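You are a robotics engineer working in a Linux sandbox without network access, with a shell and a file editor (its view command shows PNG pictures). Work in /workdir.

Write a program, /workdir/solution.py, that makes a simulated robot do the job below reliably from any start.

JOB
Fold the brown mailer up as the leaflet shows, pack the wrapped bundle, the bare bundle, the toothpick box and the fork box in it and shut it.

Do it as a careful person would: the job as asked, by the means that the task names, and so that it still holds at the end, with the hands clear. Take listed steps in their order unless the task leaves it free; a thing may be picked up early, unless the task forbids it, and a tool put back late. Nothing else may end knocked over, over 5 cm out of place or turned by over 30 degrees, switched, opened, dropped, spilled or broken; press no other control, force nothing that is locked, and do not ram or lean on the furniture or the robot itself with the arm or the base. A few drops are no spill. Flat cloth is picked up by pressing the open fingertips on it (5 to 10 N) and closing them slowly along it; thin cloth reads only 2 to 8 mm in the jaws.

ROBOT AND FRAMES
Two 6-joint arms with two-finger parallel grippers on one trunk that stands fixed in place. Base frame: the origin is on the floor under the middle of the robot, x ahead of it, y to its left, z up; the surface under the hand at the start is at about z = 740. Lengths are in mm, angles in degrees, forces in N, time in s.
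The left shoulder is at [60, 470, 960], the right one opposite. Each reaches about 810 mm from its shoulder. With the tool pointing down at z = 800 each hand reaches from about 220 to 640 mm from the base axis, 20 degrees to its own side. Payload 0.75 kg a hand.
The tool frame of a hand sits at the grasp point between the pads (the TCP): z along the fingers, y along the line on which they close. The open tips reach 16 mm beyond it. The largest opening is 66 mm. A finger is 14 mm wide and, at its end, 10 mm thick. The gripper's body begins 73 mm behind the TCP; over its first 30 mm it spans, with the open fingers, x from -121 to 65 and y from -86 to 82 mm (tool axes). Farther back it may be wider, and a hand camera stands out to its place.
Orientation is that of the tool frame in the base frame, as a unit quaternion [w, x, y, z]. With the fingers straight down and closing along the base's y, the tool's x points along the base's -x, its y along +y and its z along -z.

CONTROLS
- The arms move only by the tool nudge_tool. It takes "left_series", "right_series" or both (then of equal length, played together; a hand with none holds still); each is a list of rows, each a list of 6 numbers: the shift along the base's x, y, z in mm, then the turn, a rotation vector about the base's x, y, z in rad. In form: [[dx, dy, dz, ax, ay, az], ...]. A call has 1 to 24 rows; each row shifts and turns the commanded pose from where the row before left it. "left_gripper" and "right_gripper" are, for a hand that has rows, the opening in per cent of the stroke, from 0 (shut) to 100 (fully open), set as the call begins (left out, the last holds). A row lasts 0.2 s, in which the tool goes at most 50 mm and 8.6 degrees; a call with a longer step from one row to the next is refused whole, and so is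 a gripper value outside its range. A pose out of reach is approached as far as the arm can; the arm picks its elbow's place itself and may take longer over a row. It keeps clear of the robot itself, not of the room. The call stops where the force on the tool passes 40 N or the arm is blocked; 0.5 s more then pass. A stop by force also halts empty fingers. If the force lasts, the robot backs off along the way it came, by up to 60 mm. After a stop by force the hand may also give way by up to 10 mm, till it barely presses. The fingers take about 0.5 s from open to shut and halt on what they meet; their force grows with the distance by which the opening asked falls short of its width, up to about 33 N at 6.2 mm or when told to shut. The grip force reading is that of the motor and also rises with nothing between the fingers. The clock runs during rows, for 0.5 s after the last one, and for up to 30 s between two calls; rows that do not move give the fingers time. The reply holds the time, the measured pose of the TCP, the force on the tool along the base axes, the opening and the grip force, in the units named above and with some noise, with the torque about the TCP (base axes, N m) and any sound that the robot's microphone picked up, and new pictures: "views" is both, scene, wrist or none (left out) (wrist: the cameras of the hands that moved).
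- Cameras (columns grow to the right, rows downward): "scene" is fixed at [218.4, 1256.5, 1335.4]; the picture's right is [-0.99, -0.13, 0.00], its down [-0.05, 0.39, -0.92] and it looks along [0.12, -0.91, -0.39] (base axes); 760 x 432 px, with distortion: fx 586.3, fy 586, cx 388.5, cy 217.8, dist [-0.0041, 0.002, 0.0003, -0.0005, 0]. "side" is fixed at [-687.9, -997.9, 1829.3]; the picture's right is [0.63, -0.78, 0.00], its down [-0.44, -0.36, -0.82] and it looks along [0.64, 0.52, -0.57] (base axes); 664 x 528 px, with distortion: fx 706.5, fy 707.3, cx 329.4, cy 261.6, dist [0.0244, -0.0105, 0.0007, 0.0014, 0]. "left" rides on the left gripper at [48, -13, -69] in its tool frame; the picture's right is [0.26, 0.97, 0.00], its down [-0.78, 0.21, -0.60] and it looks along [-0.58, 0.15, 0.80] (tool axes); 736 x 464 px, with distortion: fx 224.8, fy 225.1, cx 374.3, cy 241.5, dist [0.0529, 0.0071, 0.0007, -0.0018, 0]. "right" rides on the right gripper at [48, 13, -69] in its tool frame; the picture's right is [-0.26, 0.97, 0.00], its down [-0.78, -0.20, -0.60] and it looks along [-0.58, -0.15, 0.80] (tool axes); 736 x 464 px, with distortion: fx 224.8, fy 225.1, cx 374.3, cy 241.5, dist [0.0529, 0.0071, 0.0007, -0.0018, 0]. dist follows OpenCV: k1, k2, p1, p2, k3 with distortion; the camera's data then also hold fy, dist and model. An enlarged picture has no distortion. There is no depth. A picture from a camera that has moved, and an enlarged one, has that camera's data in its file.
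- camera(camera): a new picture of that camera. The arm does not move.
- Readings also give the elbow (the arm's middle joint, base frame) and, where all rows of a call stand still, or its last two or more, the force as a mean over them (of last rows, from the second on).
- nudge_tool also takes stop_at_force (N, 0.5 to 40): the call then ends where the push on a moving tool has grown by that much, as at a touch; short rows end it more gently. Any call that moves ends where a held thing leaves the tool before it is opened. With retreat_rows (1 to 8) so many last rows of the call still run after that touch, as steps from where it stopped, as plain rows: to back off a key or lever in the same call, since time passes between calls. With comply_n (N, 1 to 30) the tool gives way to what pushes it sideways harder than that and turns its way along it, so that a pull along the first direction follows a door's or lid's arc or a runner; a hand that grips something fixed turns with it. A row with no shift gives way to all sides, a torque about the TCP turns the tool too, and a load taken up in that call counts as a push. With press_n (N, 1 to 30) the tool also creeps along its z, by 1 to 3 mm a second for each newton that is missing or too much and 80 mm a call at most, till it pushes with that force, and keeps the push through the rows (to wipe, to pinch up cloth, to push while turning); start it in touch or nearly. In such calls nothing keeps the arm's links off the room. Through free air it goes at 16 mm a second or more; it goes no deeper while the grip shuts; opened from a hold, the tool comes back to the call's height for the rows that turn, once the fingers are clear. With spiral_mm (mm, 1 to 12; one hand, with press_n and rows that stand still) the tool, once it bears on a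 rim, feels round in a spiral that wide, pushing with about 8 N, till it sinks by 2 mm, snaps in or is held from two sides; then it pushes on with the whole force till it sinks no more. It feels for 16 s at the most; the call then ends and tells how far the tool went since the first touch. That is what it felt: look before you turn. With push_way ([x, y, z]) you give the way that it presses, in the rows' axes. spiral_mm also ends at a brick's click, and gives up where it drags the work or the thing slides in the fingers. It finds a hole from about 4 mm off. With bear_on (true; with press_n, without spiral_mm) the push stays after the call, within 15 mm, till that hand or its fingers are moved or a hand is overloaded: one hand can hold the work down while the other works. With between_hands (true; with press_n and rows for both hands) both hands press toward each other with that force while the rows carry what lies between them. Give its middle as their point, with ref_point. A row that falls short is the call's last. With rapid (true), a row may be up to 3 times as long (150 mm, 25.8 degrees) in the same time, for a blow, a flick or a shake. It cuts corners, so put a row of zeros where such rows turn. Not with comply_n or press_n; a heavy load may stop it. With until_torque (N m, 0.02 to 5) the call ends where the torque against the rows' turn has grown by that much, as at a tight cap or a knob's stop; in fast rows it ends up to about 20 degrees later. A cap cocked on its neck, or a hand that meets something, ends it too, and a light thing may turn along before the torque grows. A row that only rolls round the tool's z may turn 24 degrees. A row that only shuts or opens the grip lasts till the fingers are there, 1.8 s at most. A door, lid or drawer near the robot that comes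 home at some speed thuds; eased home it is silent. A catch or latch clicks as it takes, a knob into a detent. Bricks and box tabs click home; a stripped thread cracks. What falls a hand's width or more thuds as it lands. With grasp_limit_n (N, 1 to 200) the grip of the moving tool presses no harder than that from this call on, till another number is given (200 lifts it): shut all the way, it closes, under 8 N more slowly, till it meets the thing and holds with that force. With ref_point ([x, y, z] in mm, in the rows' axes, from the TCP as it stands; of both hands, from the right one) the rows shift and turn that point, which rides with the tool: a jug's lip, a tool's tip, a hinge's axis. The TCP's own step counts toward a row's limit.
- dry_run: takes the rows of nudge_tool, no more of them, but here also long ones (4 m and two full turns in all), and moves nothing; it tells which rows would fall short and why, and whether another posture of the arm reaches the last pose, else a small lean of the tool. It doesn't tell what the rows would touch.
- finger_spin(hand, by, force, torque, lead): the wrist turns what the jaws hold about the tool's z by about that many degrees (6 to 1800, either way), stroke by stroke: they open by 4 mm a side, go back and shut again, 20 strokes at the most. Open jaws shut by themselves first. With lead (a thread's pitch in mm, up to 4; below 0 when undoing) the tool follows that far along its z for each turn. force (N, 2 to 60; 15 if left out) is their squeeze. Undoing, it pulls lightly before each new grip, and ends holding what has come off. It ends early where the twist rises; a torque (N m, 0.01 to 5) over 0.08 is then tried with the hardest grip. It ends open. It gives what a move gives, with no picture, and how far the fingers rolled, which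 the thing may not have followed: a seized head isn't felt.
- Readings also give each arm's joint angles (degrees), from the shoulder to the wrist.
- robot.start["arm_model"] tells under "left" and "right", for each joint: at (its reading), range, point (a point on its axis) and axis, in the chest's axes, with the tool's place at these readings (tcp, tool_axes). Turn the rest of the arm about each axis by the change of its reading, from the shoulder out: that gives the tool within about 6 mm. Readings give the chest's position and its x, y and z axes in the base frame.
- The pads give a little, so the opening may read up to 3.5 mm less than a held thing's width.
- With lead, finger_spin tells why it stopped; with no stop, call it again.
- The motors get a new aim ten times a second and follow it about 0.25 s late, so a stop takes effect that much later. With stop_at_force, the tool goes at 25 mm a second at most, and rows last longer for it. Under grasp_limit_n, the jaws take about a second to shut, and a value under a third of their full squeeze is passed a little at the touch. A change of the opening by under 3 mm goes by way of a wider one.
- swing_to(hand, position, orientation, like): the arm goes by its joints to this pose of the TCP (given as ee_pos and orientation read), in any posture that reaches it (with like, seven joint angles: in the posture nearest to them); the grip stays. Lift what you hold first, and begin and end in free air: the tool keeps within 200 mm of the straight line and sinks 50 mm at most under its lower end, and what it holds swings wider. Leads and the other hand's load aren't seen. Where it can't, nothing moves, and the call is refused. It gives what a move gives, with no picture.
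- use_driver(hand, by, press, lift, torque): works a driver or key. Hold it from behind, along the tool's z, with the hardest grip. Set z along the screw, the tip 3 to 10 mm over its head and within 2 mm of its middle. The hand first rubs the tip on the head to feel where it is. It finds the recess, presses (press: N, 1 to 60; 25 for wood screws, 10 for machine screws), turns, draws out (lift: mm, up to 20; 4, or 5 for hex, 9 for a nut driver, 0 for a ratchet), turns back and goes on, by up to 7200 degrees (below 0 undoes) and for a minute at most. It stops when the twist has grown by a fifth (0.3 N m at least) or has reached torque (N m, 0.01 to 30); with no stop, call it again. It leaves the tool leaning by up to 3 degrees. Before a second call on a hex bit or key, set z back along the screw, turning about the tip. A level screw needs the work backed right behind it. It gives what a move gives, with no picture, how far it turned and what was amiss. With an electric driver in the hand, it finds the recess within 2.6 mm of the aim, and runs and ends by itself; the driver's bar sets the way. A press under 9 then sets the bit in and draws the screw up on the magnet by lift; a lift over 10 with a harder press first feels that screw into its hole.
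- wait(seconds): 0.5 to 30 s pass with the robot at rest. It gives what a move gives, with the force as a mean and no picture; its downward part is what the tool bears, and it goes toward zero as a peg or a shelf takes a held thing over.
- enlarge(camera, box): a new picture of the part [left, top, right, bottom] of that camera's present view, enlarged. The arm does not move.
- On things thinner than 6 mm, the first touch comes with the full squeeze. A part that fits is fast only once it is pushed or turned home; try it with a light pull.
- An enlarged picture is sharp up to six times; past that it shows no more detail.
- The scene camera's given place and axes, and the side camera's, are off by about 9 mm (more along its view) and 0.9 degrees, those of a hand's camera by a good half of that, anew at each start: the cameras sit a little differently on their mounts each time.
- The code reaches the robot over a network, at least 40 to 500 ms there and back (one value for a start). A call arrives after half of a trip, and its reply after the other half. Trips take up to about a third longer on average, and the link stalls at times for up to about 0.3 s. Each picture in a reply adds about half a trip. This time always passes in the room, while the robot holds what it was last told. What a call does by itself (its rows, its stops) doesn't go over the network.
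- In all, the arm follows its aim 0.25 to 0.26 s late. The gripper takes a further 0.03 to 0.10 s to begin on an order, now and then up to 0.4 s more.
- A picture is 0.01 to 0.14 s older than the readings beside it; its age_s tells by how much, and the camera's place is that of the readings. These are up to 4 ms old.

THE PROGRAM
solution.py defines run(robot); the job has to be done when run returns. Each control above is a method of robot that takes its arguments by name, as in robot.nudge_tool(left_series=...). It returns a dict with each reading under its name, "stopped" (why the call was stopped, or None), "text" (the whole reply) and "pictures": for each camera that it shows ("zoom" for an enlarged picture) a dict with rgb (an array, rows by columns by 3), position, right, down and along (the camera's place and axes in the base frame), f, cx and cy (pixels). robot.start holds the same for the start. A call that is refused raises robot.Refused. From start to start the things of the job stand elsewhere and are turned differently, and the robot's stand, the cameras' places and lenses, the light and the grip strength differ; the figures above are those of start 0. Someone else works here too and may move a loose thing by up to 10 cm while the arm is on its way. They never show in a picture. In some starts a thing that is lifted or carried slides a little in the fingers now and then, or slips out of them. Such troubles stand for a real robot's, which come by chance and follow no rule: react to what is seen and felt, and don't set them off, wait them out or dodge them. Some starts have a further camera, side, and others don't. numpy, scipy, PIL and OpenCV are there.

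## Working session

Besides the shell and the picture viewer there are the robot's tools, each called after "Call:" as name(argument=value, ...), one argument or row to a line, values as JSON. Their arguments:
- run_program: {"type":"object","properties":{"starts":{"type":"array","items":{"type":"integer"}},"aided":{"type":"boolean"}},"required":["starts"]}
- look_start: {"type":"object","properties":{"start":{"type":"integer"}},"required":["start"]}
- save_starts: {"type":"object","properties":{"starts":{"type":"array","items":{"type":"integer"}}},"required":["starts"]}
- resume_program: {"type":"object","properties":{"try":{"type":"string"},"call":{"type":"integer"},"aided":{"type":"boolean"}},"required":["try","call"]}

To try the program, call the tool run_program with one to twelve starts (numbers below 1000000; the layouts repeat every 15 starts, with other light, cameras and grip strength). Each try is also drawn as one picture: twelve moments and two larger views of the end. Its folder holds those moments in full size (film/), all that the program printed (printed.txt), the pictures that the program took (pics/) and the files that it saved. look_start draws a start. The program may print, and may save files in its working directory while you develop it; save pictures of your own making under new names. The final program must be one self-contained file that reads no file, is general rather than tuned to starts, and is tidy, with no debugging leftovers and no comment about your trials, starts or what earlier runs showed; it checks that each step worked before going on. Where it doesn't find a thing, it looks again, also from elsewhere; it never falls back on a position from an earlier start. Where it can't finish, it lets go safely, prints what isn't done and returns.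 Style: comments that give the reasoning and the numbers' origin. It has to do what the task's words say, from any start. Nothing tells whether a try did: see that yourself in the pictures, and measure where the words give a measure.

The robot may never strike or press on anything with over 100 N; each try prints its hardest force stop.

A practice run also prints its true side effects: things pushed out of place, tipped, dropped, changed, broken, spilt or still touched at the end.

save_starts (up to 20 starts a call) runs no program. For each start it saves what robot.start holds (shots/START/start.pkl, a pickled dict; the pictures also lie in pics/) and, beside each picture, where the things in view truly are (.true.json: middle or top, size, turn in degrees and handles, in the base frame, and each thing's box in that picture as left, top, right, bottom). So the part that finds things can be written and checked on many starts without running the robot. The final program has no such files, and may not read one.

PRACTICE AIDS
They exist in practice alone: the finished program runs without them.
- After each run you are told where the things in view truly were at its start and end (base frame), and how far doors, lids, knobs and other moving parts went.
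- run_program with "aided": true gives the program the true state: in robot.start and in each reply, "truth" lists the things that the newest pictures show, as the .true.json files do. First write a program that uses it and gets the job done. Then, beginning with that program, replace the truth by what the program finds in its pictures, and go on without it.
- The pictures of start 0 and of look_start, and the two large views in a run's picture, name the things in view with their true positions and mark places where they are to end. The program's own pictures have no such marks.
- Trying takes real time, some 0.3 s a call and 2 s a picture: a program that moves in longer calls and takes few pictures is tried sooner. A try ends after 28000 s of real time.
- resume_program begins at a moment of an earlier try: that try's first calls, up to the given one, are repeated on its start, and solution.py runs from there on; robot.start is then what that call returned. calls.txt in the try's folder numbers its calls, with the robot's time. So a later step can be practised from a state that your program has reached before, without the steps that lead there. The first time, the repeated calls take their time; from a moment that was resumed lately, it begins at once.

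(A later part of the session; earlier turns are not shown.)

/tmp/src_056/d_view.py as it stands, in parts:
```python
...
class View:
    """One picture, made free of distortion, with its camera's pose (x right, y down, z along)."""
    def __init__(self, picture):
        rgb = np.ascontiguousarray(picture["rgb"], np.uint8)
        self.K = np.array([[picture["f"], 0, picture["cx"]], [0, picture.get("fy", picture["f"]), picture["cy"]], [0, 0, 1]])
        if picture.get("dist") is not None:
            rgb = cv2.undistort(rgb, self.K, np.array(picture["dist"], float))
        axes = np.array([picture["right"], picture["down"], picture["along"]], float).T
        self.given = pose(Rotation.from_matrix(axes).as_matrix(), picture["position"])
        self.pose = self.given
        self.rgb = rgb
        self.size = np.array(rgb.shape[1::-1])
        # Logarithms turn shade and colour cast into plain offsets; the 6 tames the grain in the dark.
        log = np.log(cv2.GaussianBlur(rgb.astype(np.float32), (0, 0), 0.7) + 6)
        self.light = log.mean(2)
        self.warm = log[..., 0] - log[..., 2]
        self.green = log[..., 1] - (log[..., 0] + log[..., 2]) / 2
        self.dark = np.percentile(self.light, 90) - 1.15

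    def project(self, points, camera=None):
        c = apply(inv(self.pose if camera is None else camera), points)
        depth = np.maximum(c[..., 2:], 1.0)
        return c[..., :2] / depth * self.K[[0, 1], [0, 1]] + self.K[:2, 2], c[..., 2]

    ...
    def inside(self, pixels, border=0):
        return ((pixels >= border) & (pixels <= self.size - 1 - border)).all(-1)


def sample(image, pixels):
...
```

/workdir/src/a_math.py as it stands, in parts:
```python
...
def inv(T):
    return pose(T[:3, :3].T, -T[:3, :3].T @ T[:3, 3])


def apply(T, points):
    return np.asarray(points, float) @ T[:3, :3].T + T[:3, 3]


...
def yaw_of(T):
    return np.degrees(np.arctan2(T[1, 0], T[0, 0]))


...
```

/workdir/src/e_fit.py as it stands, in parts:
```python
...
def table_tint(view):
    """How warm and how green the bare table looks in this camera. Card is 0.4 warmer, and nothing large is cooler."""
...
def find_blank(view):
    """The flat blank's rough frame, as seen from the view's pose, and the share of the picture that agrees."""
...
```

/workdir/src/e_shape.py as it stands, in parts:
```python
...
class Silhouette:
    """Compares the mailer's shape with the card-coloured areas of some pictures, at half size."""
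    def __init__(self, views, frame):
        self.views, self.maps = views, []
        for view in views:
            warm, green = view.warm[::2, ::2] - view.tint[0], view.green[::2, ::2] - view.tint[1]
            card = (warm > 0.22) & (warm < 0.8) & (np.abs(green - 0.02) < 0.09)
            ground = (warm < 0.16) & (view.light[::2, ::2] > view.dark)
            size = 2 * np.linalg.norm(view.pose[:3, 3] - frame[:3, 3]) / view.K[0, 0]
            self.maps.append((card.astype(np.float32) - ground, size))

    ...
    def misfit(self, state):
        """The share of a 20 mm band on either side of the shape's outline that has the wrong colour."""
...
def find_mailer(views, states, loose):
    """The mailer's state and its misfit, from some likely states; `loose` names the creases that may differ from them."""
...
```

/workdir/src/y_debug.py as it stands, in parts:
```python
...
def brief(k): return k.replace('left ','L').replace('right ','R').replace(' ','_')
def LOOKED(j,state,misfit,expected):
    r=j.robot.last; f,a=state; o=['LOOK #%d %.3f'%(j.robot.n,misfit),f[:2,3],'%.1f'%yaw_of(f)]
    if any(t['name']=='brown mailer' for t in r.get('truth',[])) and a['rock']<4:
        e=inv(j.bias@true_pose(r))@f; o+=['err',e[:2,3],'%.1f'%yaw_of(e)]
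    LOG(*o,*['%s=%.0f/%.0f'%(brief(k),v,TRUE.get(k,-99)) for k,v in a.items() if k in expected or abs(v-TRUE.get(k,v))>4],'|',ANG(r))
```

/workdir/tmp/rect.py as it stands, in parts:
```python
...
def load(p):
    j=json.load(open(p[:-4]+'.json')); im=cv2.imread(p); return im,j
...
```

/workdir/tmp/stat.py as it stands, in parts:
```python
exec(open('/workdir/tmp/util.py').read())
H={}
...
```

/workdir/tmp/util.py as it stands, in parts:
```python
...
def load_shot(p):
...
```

View /workdir/tmp/p.png

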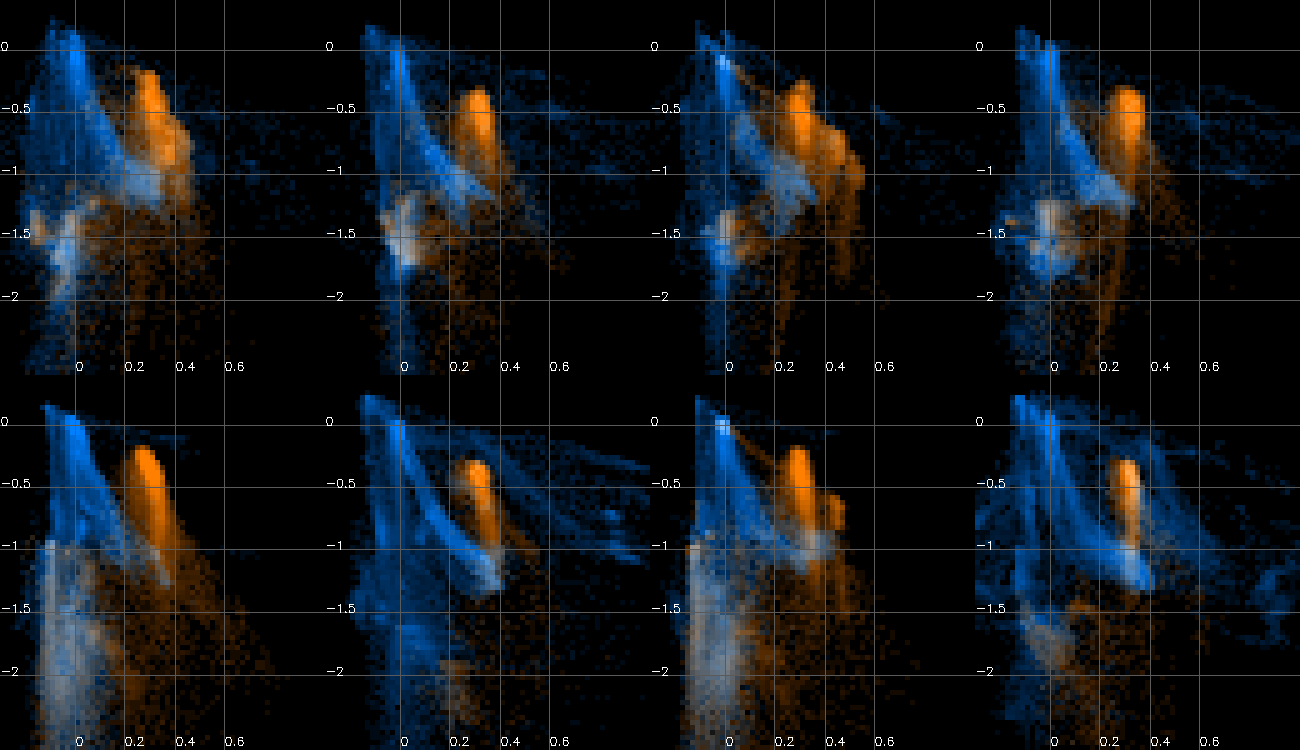

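```bash
cd /workdir; python3 - <<'EOF'
s=open('src/e_shape.py').read()
s=s.replace('''            card = (warm > 0.22) & (warm < 0.8) & (np.abs(green - 0.02) < 0.09)
            ground = (warm < 0.16) & (view.light[::2, ::2] > view.dark)
''','''            # The card tints its own shadow, the more the deeper that is; the robot is darker than any shaded table.
            light = view.light[::2, ::2] - view.bright
            least = np.interp(light, (-1.3, -1.0, -0.8, -0.5), (0.45, 0.36, 0.27, 0.19))
            card = (warm > least) & (warm < 0.8) & (np.abs(green - 0.02) < 0.09)
            ground = (warm < least - 0.03) & (light > -0.88)
''')
open('src/e_shape.py','w').write(s)
s=open('src/d_view.py').read()
s=s.replace("        self.dark = np.percentile(self.light, 90) - 1.15","        self.bright = np.percentile(self.light, 90)\n        self.dark = self.bright - 1.15")
open('src/d_view.py','w').write(s)
EOF
cat > tmp/t3.py <<'EOF'
exec(open('/workdir/tmp/util.py').read())
for s in range(15):
    st=pickle.load(open('/workdir/shots/%d/start.pkl'%s,'rb')); o=[]
    for c in ('left','right','scene'):
        v=View(st['pictures'][c]); t=table_tint(v); F=find_blank(v)[0]
        P=v.project(apply(F,[(x,y,3) for x in range(-80,200,10) for y in range(-100,100,10)]))[0]; P=P[v.inside(P)]; P=P[sample(v.light,P)>v.dark]
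        o.append('%.2f %.2f %.2f'%(np.median(sample(v.warm,P))-t[0],np.median(sample(v.green,P))-t[1],np.median(sample(v.light,P))-v.bright))
    print(s,' | '.join(o))
EOF
python3 tmp/t3.py
cat > tmp/t_look.py <<'EOF'
exec(open('/workdir/tmp/util.py').read())
for p in sorted(sum([glob.glob('/workdir/runs/%s*/shot_[0-9][0-9][0-9].pkl'%a) for a in sys.argv[1:]],[])):
    d=load_shot(p); V=d['V']
    if 'tframe' not in d: continue
    ta=d['tangles']; tm=Silhouette(V,d['tframe']).misfit((d['tframe'],ta))
    t=time.time(); (f,an),mis=find_mailer(V,d['states'],d['loose']); e=inv(d['tframe'])@f
    print(p[14:-4].replace('start','').replace('shot_',''),'%.3f %.3f'%(tm,mis),e[:2,3].round(1),'%.1f'%yaw_of(e),' '.join('%s=%.0f/%.0f'%(brief(k),an[k],ta[k]) for k in an if abs(an[k]-ta[k])>2.5),'%.0fs'%(time.time()-t))
EOF
python3 tmp/t_look.py 073
```

```text
0 0.32 0.03 -0.74 | 0.31 0.03 -0.49 | 0.32 0.03 -0.69
1 0.34 0.03 -0.45 | 0.34 0.03 -0.40 | 0.33 0.03 -0.45
2 0.34 0.03 -0.45 | 0.32 0.03 -0.38 | 0.33 0.03 -0.52
3 0.33 0.04 -0.36 | 0.32 0.03 -0.39 | 0.32 0.04 -0.36
4 0.31 0.03 -0.38 | 0.30 0.03 -0.37 | 0.30 0.03 -0.38
5 0.34 0.04 -0.48 | 0.33 0.03 -0.43 | 0.33 0.04 -0.48
6 0.33 0.04 -0.44 | 0.32 0.04 -0.44 | 0.32 0.04 -0.51
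7 0.34 0.04 -0.36 | 0.32 0.04 -0.40 | 0.32 0.04 -0.41
8 0.34 0.03 -0.53 | 0.32 0.03 -0.51 | 0.32 0.03 -0.60
9 0.32 0.03 -0.59 | 0.31 0.03 -0.40 | 0.31 0.03 -0.53
10 0.33 0.03 -0.46 | 0.32 0.03 -0.43 | 0.32 0.03 -0.46
11 0.34 0.03 -0.41 | 0.33 0.03 -0.46 | 0.33 0.03 -0.45
12 0.32 0.04 -0.44 | 0.31 0.04 -0.40 | 0.32 0.04 -0.43
13 0.34 0.04 -0.44 | 0.32 0.03 -0.45 | 0.33 0.04 -0.48
14 0.34 0.03 -0.54 | 0.32 0.03 -0.46 | 0.33 0.03 -0.54
073_201/028 0.009 0.002 [0.4 0.2] -0.3  1s
073_201/054 0.005 0.003 [-0.2  2.5] 0.0  1s
073_201/069 0.090 0.041 [-0.8  3.8] -0.2 back=28/31 3s
073_201/078 0.002 0.164 [33.2  1.7] 0.1 front=61/66 back=1/31 rock=7/31 7s
073_201/086 0.030 0.014 [0.3 2.1] 0.1  2s
073_201/097 0.002 0.150 [35.6  6. ] 0.0 front=58/66 back=3/30 rock=9/31 7s
073_201/101 0.013 0.008 [1.3 0.1] 0.1 front=58/66 7s
073_201/108 0.004 0.001 [0.4 1.1] 0.2 front=60/66 1s
073_201/123 0.034 0.022 [0.6 3.5] -0.2 front=75/79 3s
073_201/133 0.004 0.153 [30.9  0.3] -0.1 front=59/67 back=5/30 rock=10/30 7s
073_202/028 0.003 0.002 [-0.1 -0.2] 0.1  1s
073_202/072 0.008 0.014 [0.5 1.6] 0.4 front=-4/1 back=36/34 1s
073_202/081 0.010 0.061 [-0.1 -0.5] 0.4 front=22/1 back=26/34 rock=27/34 8s
073_202/088 0.009 0.009 [0.9 1.3] 0.5 front=7/1 1s
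073_202/097 0.014 0.065 [-0.1 -0.3] 0.5 front=23/1 back=25/33 rock=26/34 7s
073_202/101 0.011 0.007 [-0.2 -0. ] 0.5  7s
073_202/108 0.011 0.007 [0.4 1.6] 0.5 front=9/1 back=30/33 rock=31/34 1s
073_202/117 0.013 0.012 [0.5 0.2] 0.4 front=4/1 3s
073_205/028 0.006 0.002 [ 0.4 -0.6] -0.0  1s
073_205/080 0.002 0.002 [-0.2 -0.5] -0.0  3s
073_205/124 0.008 0.013 [1.4 0.7] 0.6 front=-4/1 1s
073_205/139 0.024 0.013 [1.  0.7] 0.0  1s
073_205/148 0.043 0.131 [25.5  3.1] 0.4 front=76/63 back=2/31 rock=8/28 7s
073_205/156 0.014 0.013 [ 0.  -1.2] 0.1 front=79/63 1s
073_207/028 0.007 0.002 [1.2 0. ] 0.1  1s
073_207/037 0.006 0.003 [ 0.7 -0. ] 0.2  1s
073_207/063 0.017 0.020 [0.6 0.8] 0.0 front=-7/1 back=35/32 1s
073_207/072 0.008 0.166 [18.4 -0.9] -0.0 front=59/1 back=-1/32 rock=0/33 6s
073_207/076 0.011 0.132 [ 2.  -0.9] -0.2 front=41/1 back=10/32 rock=10/33 5s
073_207/092 0.017 0.016 [-0.8  2.1] -0.1 front=10/1 back=32/35 rock=32/35 1s
073_207/101 0.009 0.057 [-0.1  0.2] -0.2 front=19/1 back=29/35 rock=29/35 3s
073_207/108 0.014 0.019 [0.7 1.9] -0.3 front=18/1 back=28/34 rock=29/35 2s
073_207/117 0.010 0.031 [1.1 0.1] -0.2 front=11/1 back=31/34 rock=32/35 2s
```

```bash
cd /workdir; wc -l src/*.py; cat build.sh; cat exp/full.py
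```

```text
  104 src/a_math.py
   80 src/b_kin.py
   98 src/c_mailer.py
   63 src/d_view.py
  198 src/e_fit.py
  101 src/e_shape.py
  127 src/e_things.py
  155 src/f_arm.py
   45 src/g_calib.py
  159 src/h_job.py
  149 src/i_walls.py
  112 src/j_sides.py
  108 src/k_pack.py
  141 src/l_lid.py
   31 src/m_main.py
   58 src/x_geom.py
  119 src/y_debug.py
 1848 total
#!/bin/sh
# usage: build.sh exp/eNN.py
cd /workdir; cat src/[a-y]_*.py "$@" > solution.py; python3 -m py_compile solution.py


def go(robot):
    j=Job(Counting(robot)); JOB.append(j); QUIET[0]=1; CHECK[0]=0
    j.prepare(); j.fold(); j.fill(); j.close()
    LOG('END',*[THING_ERR(j,t,None) for t in THINGS],'real %.0f'%(time.time()-_T0))
```

```bash
cd /workdir; cat src/a_math.py src/c_mailer.py src/d_view.py src/e_shape.py
```

```text
import time
import numpy as np
import cv2
from scipy.optimize import least_squares, minimize
from scipy.spatial.transform import Rotation

HANDS = ("left", "right")
SIDE = {"left": 1.0, "right": -1.0}     # sign of y on each hand's own side
EX, EY, EZ = np.eye(3)
TABLE = 740.0
OPEN = 66.0                             # the widest opening
TIP = np.array([0.0, 0.0, 16.0])        # the middle between the fingers' ends (tool frame)
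PAD_X, PAD_Y = 7.0, 9.5                 # half a finger's width, and its thickness
LEDGE = -20.5                           # tool z from which on a finger is about 10 mm stouter to each side


def unit(v):
    v = np.asarray(v, float)
    return v / np.linalg.norm(v)


def rot(axis, degrees):
    return cv2.Rodrigues(unit(axis) * np.radians(degrees))[0]


def expm(vector):
    return cv2.Rodrigues(np.asarray(vector, float))[0]


def logm(R):
    return Rotation.from_matrix(R).as_rotvec()


def pose(R=np.eye(3), p=(0, 0, 0)):
    T = np.eye(4)
    T[:3, :3], T[:3, 3] = R, p
    return T


def inv(T):
    return pose(T[:3, :3].T, -T[:3, :3].T @ T[:3, 3])


def apply(T, points):
    return np.asarray(points, float) @ T[:3, :3].T + T[:3, 3]


def other(hand):
    return HANDS[1 - HANDS.index(hand)]


def steps(first, last, size):
    """Even steps of at most this size that lead from first to last."""
    return np.linspace(first, last, max(1, int(np.ceil(abs(last - first) / size))) + 1)[1:]


def tip_of(T):
    return apply(T, TIP)


def turn_about(point, axis, degrees):
    R = rot(axis, degrees)
    return pose(R, point - R @ point)


def blend(A, B, s):
    """The pose a share s of the way from A to B."""
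    R = expm(s * logm(B[:3, :3] @ A[:3, :3].T)) @ A[:3, :3]
    return pose(R, (1 - s) * A[:3, 3] + s * B[:3, 3])


def read_pose(reply, hand):
    w, x, y, z = reply[hand + "_orientation"]
    return pose(Rotation.from_quat([x, y, z, w]).as_matrix(), reply[hand + "_ee_pos"])


def twist(x):
    """The pose of a small shift (mm) and turn (rad)."""
    return pose(expm(x[3:6]), x[:3])


def untwist(T):
    return np.concatenate([T[:3, 3], logm(T[:3, :3])])


def on_table(x, y, yaw):
    return pose(rot(EZ, yaw), (x, y, TABLE))


def yaw_of(T):
    return np.degrees(np.arctan2(T[1, 0], T[0, 0]))


def spread(mm, degrees):
    """Six standard deviations, for a shift and a turn."""
    return np.concatenate([np.broadcast_to(mm, 3), np.radians(np.broadcast_to(degrees, 3))])


class Trouble(Exception):
    """A step did not work and could not be put right."""


class Halt(Trouble):
    """The robot stopped a move."""


# ---------------------------------------------------------------------------
# The mailer. Its frame: origin in the middle of the floor panel's underside, X toward the lid,
# Y to the left, Z up. All sizes (mm) were measured on rectified pictures of the flat blank.
# ---------------------------------------------------------------------------
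CARD = 3.0
HALF_DEPTH, HALF_LENGTH, WALL = 55.5, 137.2, 56.8      # between the creases
LID_X, TUCK_X, TUCK_END = 112.3, 220.4, 272.0
EAR_Y, WING_Y, TOP_Y, INNER_Y, INNER_END = 133.8, 126.2, 194.4, 201.0, 255.0


def both_halves(points):
    return points + [(x, -y) for x, y in points[::-1]]


def die_cut():
    """name: (parent, point on the crease, way from the crease into the panel, outline)."""
    ear = [(58.0, EAR_Y), (58.0, 180.5), (61.5, 184.5), (94.0, 184.5), (109.0, 160.0), (110.5, EAR_Y)]
    wing = [(113.5, WING_Y), (115.5, 134.0), (121.5, 144.0), (131.0, 154.0), (144.5, 164.0), (161.0, 174.0),
            (197.0, 174.0), (213.0, WING_Y)]
    panels = {
        "floor": (None, None, None, both_halves([(-HALF_DEPTH, HALF_LENGTH), (HALF_DEPTH, HALF_LENGTH)])),
        "front": ("floor", (-HALF_DEPTH, 0), (-1, 0), both_halves(
            [(-101.0, 0.1), (-104.0, 8.0), (-112.0, 11.0), (-112.0, EAR_Y), (-HALF_DEPTH, EAR_Y)])),
        "back": ("floor", (HALF_DEPTH, 0), (1, 0), both_halves([(HALF_DEPTH, EAR_Y), (LID_X, EAR_Y)])),
        "lid": ("back", (LID_X, 0), (1, 0), both_halves([(LID_X, WING_Y), (TUCK_X, WING_Y)])),
        "tuck": ("lid", (TUCK_X, 0), (1, 0), both_halves(
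            [(TUCK_X, 122.5), (251.0, 122.0), (261.5, 119.0), (269.0, 111.5), (TUCK_END, 101.0)])),
    }
    for hand, s in SIDE.items():
        for name, parent, y, outline in (
                ("front ear", "front", EAR_Y, [(-x, y) for x, y in ear]),
                ("back ear", "back", EAR_Y, ear),
                ("wing", "lid", WING_Y, wing),
                ("outer", "floor", HALF_LENGTH, [(-56.3, HALF_LENGTH), (-56.3, TOP_Y), (56.3, TOP_Y), (56.3, HALF_LENGTH)]),
                ("top", hand + " outer", TOP_Y, [(-52.5, TOP_Y), (-52.5, INNER_Y), (52.5, INNER_Y), (52.5, TOP_Y)]),
                ("inner", hand + " top", INNER_Y, [(-52.5, INNER_Y), (-50.8, INNER_END), (50.8, INNER_END), (52.5, INNER_Y)])):
            panels[f"{hand} {name}"] = (parent, (0, s * y), (0, s), [(a, s * b) for a, b in outline])
    return panels


PANELS = die_cut()
NAMES = list(PANELS)
HINGES = NAMES[1:]
MAP_ORIGIN, MAP_SCALE = np.array([-130.0, -280.0]), 2


def panel_map():
    """The flat blank as a raster of panel numbers (-1: no card)."""
    raster = np.full((560 * MAP_SCALE, 420 * MAP_SCALE), -1, np.int16)
    for k, name in enumerate(NAMES):
        corners = (np.array(PANELS[name][3]) - MAP_ORIGIN) * MAP_SCALE
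        cv2.fillPoly(raster, [np.round(corners).astype(np.int32)], k)
    return raster


PANEL_MAP = panel_map()


def panel_at(flat):
    cell = np.round(np.clip((flat[..., :2] - MAP_ORIGIN) * MAP_SCALE, 0, np.array(PANEL_MAP.shape[::-1]) - 1))
    cell = cell.astype(int)
    return PANEL_MAP[cell[..., 1], cell[..., 0]]


def panel_poses(frame, angles):
    """For each panel the pose that takes its flat coordinates (z = 0 in mid-card) to the base frame."""
    poses = {"floor": frame @ pose(p=(0, 0, CARD / 2))}
    for name in HINGES:
        parent, point, way, _ = PANELS[name]
        poses[name] = poses[parent] @ turn_about(np.append(point, 0.0), np.cross(np.append(way, 0), EZ),
                                                 angles.get(name, 0.0))
    return poses


def edge_samples(spacing=7.0):
    """Points along every panel's rim: panel number, flat place, outward normal, and whether it is a cut edge."""
    rows = []
    for k, name in enumerate(NAMES):
        corners = np.array(PANELS[name][3], float)
        for a, b in zip(corners, np.roll(corners, -1, 0)):
            length = np.linalg.norm(b - a)
            if length < 6:
                continue
            normal = np.array([b[1] - a[1], a[0] - b[0]]) / length
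            if panel_at((a + b) / 2 + 1.5 * normal) == k:
                normal = -normal
            count = max(1, int(length / spacing))
            for s in (np.arange(count) + 0.5) / count:
                point = a + s * (b - a)
                beyond = panel_at(point + 1.2 * normal)
                joined = beyond >= 0 and (PANELS[NAMES[beyond]][0] == name or PANELS[name][0] == NAMES[beyond])
                rows.append([k, *point, *normal, not joined])
    return np.array(rows)


RIM = edge_samples()


# ---------------------------------------------------------------------------
# Pictures
# ---------------------------------------------------------------------------
class View:
    """One picture, made free of distortion, with its camera's pose (x right, y down, z along)."""

    def __init__(self, picture):
        rgb = np.ascontiguousarray(picture["rgb"], np.uint8)
        self.K = np.array([[picture["f"], 0, picture["cx"]], [0, picture.get("fy", picture["f"]), picture["cy"]], [0, 0, 1]])
        if picture.get("dist") is not None:
            rgb = cv2.undistort(rgb, self.K, np.array(picture["dist"], float))
        axes = np.array([picture["right"], picture["down"], picture["along"]], float).T
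        self.given = pose(Rotation.from_matrix(axes).as_matrix(), picture["position"])
        self.pose = self.given
        self.rgb = rgb
        self.size = np.array(rgb.shape[1::-1])
        # Logarithms turn shade and colour cast into plain offsets; the 6 tames the grain in the dark.
        log = np.log(cv2.GaussianBlur(rgb.astype(np.float32), (0, 0), 0.7) + 6)
        self.light = log.mean(2)
        self.warm = log[..., 0] - log[..., 2]
        self.green = log[..., 1] - (log[..., 0] + log[..., 2]) / 2
        self.bright = np.percentile(self.light, 90)
        self.dark = self.bright - 1.15

    def project(self, points, camera=None):
        c = apply(inv(self.pose if camera is None else camera), points)
        depth = np.maximum(c[..., 2:], 1.0)
        return c[..., :2] / depth * self.K[[0, 1], [0, 1]] + self.K[:2, 2], c[..., 2]

    def rays(self, pixels):
        xy = (np.asarray(pixels, float) - self.K[:2, 2]) / self.K[[0, 1], [0, 1]]
        return np.concatenate([xy, np.ones_like(xy[..., :1])], -1) @ self.pose[:3, :3].T

    def on_plane(self, pixels, z):
        rays = self.rays(pixels)
        return self.pose[:3, 3] + rays * ((z - self.pose[2, 3]) / rays[..., 2:])

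    def inside(self, pixels, border=0):
        return ((pixels >= border) & (pixels <= self.size - 1 - border)).all(-1)


def sample(image, pixels):
    pixels = np.asarray(pixels, np.float32)
    if not pixels.size:
        return np.zeros(pixels.shape[:-1] + image.shape[2:], image.dtype)
    flat = pixels.reshape(-1, pixels.shape[-2], 2)
    return cv2.remap(image, flat[..., 0], flat[..., 1], cv2.INTER_LINEAR,
                     borderMode=cv2.BORDER_REPLICATE).reshape(pixels.shape[:-1] + image.shape[2:])


def cast(poses, origin, rays):
    """For rays from one origin: the first panel hit (-1: none), and at what multiple of the ray."""
    first = np.full(rays.shape[:-1], -1)
    reach = np.full(rays.shape[:-1], np.inf)
    for k, name in enumerate(NAMES):
        T = poses[name]
        o, d = (origin - T[:3, 3]) @ T[:3, :3], rays @ T[:3, :3]
        t = -o[2] / np.where(np.abs(d[..., 2]) < 1e-9, 1e-9, d[..., 2])
        hit = (t > 0) & (t < reach) & (panel_at(o + t[..., None] * d) == k)
        first[hit], reach[hit] = k, t[hit]
    return first, reach


def dense_outline(name):
    corners = np.array(PANELS[name][3], float)
    points = [a + s * (b - a) for a, b in zip(corners, np.roll(corners, -1, 0)) for s in steps(0, 1, 25 / np.linalg.norm(b - a))]
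    return np.column_stack([points, np.zeros(len(points))])


OUTLINES = {name: dense_outline(name) for name in NAMES}


def tilted(frame, degrees):
    """The floor's frame when it is raised about the back crease."""
    return frame @ turn_about(np.array([HALF_DEPTH, 0, CARD / 2]), EY, degrees)


def moved(state, name, by):
    """A state (frame on the table, angles) with one thing changed. "rock" is the floor's tilt about the back crease;
    "lift" raises the floor while the back wall stays."""
    frame, angles = state
    if name in ("x", "y", "yaw"):
        return frame @ pose(rot(EZ, by * (name == "yaw")), (by * (name == "x"), by * (name == "y"), 0)), angles
    return frame, {**angles, **{part: angles[part] + by for part in (("rock", "back") if name == "lift" else (name,))}}


class Silhouette:
    """Compares the mailer's shape with the card-coloured areas of some pictures, at half size."""

    def __init__(self, views, frame):
        self.views, self.maps = views, []
        for view in views:
            warm, green = view.warm[::2, ::2] - view.tint[0], view.green[::2, ::2] - view.tint[1]
            # The card tints its own shadow, the more the deeper that is; the robot is darker than any shaded table.
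            light = view.light[::2, ::2] - view.bright
            least = np.interp(light, (-1.3, -1.0, -0.8, -0.5), (0.45, 0.36, 0.27, 0.19))
            card = (warm > least) & (warm < 0.8) & (np.abs(green - 0.02) < 0.09)
            ground = (warm < least - 0.03) & (light > -0.88)
            size = 2 * np.linalg.norm(view.pose[:3, 3] - frame[:3, 3]) / view.K[0, 0]
            self.maps.append((card.astype(np.float32) - ground, size))

    def masks(self, state):
        poses = panel_poses(tilted(state[0], state[1]["rock"]), state[1])
        points = np.concatenate([apply(poses[name], OUTLINES[name]) for name in NAMES])
        ends = np.cumsum([len(OUTLINES[name]) for name in NAMES])[:-1]
        for view, (card, _) in zip(self.views, self.maps):
            mask = np.zeros(card.shape, np.uint8)
            for outline in np.split(np.clip(view.project(points)[0] * 4, -30000, 30000).astype(np.int32), ends):
                cv2.fillPoly(mask, [outline], 1, shift=3)
            yield mask

    def score(self, state):
        """The area of card that the shape covers, less that of other things (mm^2)."""
        return sum(card[mask > 0].sum() * size ** 2 for mask, (card, size) in zip(self.masks(state), self.maps))

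    def misfit(self, state):
        """The share of a 20 mm band on either side of the shape's outline that has the wrong colour."""
        wrong = seen = 0.0
        for mask, (card, size) in zip(self.masks(state), self.maps):
            depth = (cv2.distanceTransform(mask, cv2.DIST_L2, 3) - cv2.distanceTransform(1 - mask, cv2.DIST_L2, 3)) * size
            band = (np.abs(depth) > 4) & (np.abs(depth) < 20)
            wrong += (card * depth < 0)[band].sum() * size ** 2
            seen += (card != 0)[band].sum() * size ** 2
        return wrong / seen if seen > 3000 else 1.0

    def search(self, state, ranges):
        """Scans one unknown after another, ever more finely. A change must gain 25 mm^2 for each mm or degree,
        so what no picture shows stays as expected."""
        change = dict.fromkeys(ranges, 0.0)
        for scale in (1, 0.6, 0.25, 0.08):
            for name, reach in ranges.items():
                tries = [by for by in np.arange(-6, 7) / 6 * scale * reach if by == 0 or self.possible(moved(state, name, by), name)]
                by = max(tries, key=lambda by: self.score(moved(state, name, by)) - 25 * abs(change[name] + by))
                state, change[name] = moved(state, name, by), change[name] + by
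        return state

    @staticmethod
    def possible(state, name):
        angles = state[1]
        return -2 <= angles.get("rock" if name == "lift" else name, 0) <= 140 and angles["rock"] <= max(angles["back"], 0) + 5


def find_mailer(views, states, loose):
    """The mailer's state and its misfit, from some likely states; `loose` names the creases that may differ from them."""
    shape = Silhouette(views, states[0][0])
    ranges = dict.fromkeys(loose, 30)
    best = shape.search(states[0], {**ranges, "x": 18, "y": 18, "yaw": 6})
    if shape.misfit(best) > 0.02:
        others = [shape.search(state, {**ranges, "x": 18, "y": 18, "yaw": 6}) for state in states[1:]]
        best = max([best] + others, key=lambda state: shape.score(state) + 600 * (state is best))
    if shape.misfit(best) > 0.06:
        others = [shape.search(state, {"x": 120, "y": 120, "yaw": 36, "rock": 45, **ranges}) for state in [best] + states]
        best = max([best] + others, key=lambda state: shape.score(state) + 600 * (state is best))
    frame, angles = best
    raised = angles["rock"] > 4
    angle_sd = {name: 5.0 if name in loose else 3.0 if name in ("front", "back") else 1.0 for name in HINGES}
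    fit = Fit(views, tilted(frame, angles["rock"]), angles, spread(4, (0.1, 3, 1.5)) if raised else spread((4, 4, 0.3), (0.1, 0.3, 1.5)),
              angle_sd, [spread(1.5, 0.25 if view.K[0, 0] < 400 else 0.03) for view in views], (8, 5, 3, 3))
    rock = np.degrees(np.arcsin(-fit.frame[2, 0])) * raised
    frame = fit.frame @ inv(tilted(np.eye(4), rock))
    state = on_table(*frame[:2, 3], yaw_of(frame)), {**fit.angles, "rock": rock}
    return state, shape.misfit(state)
```

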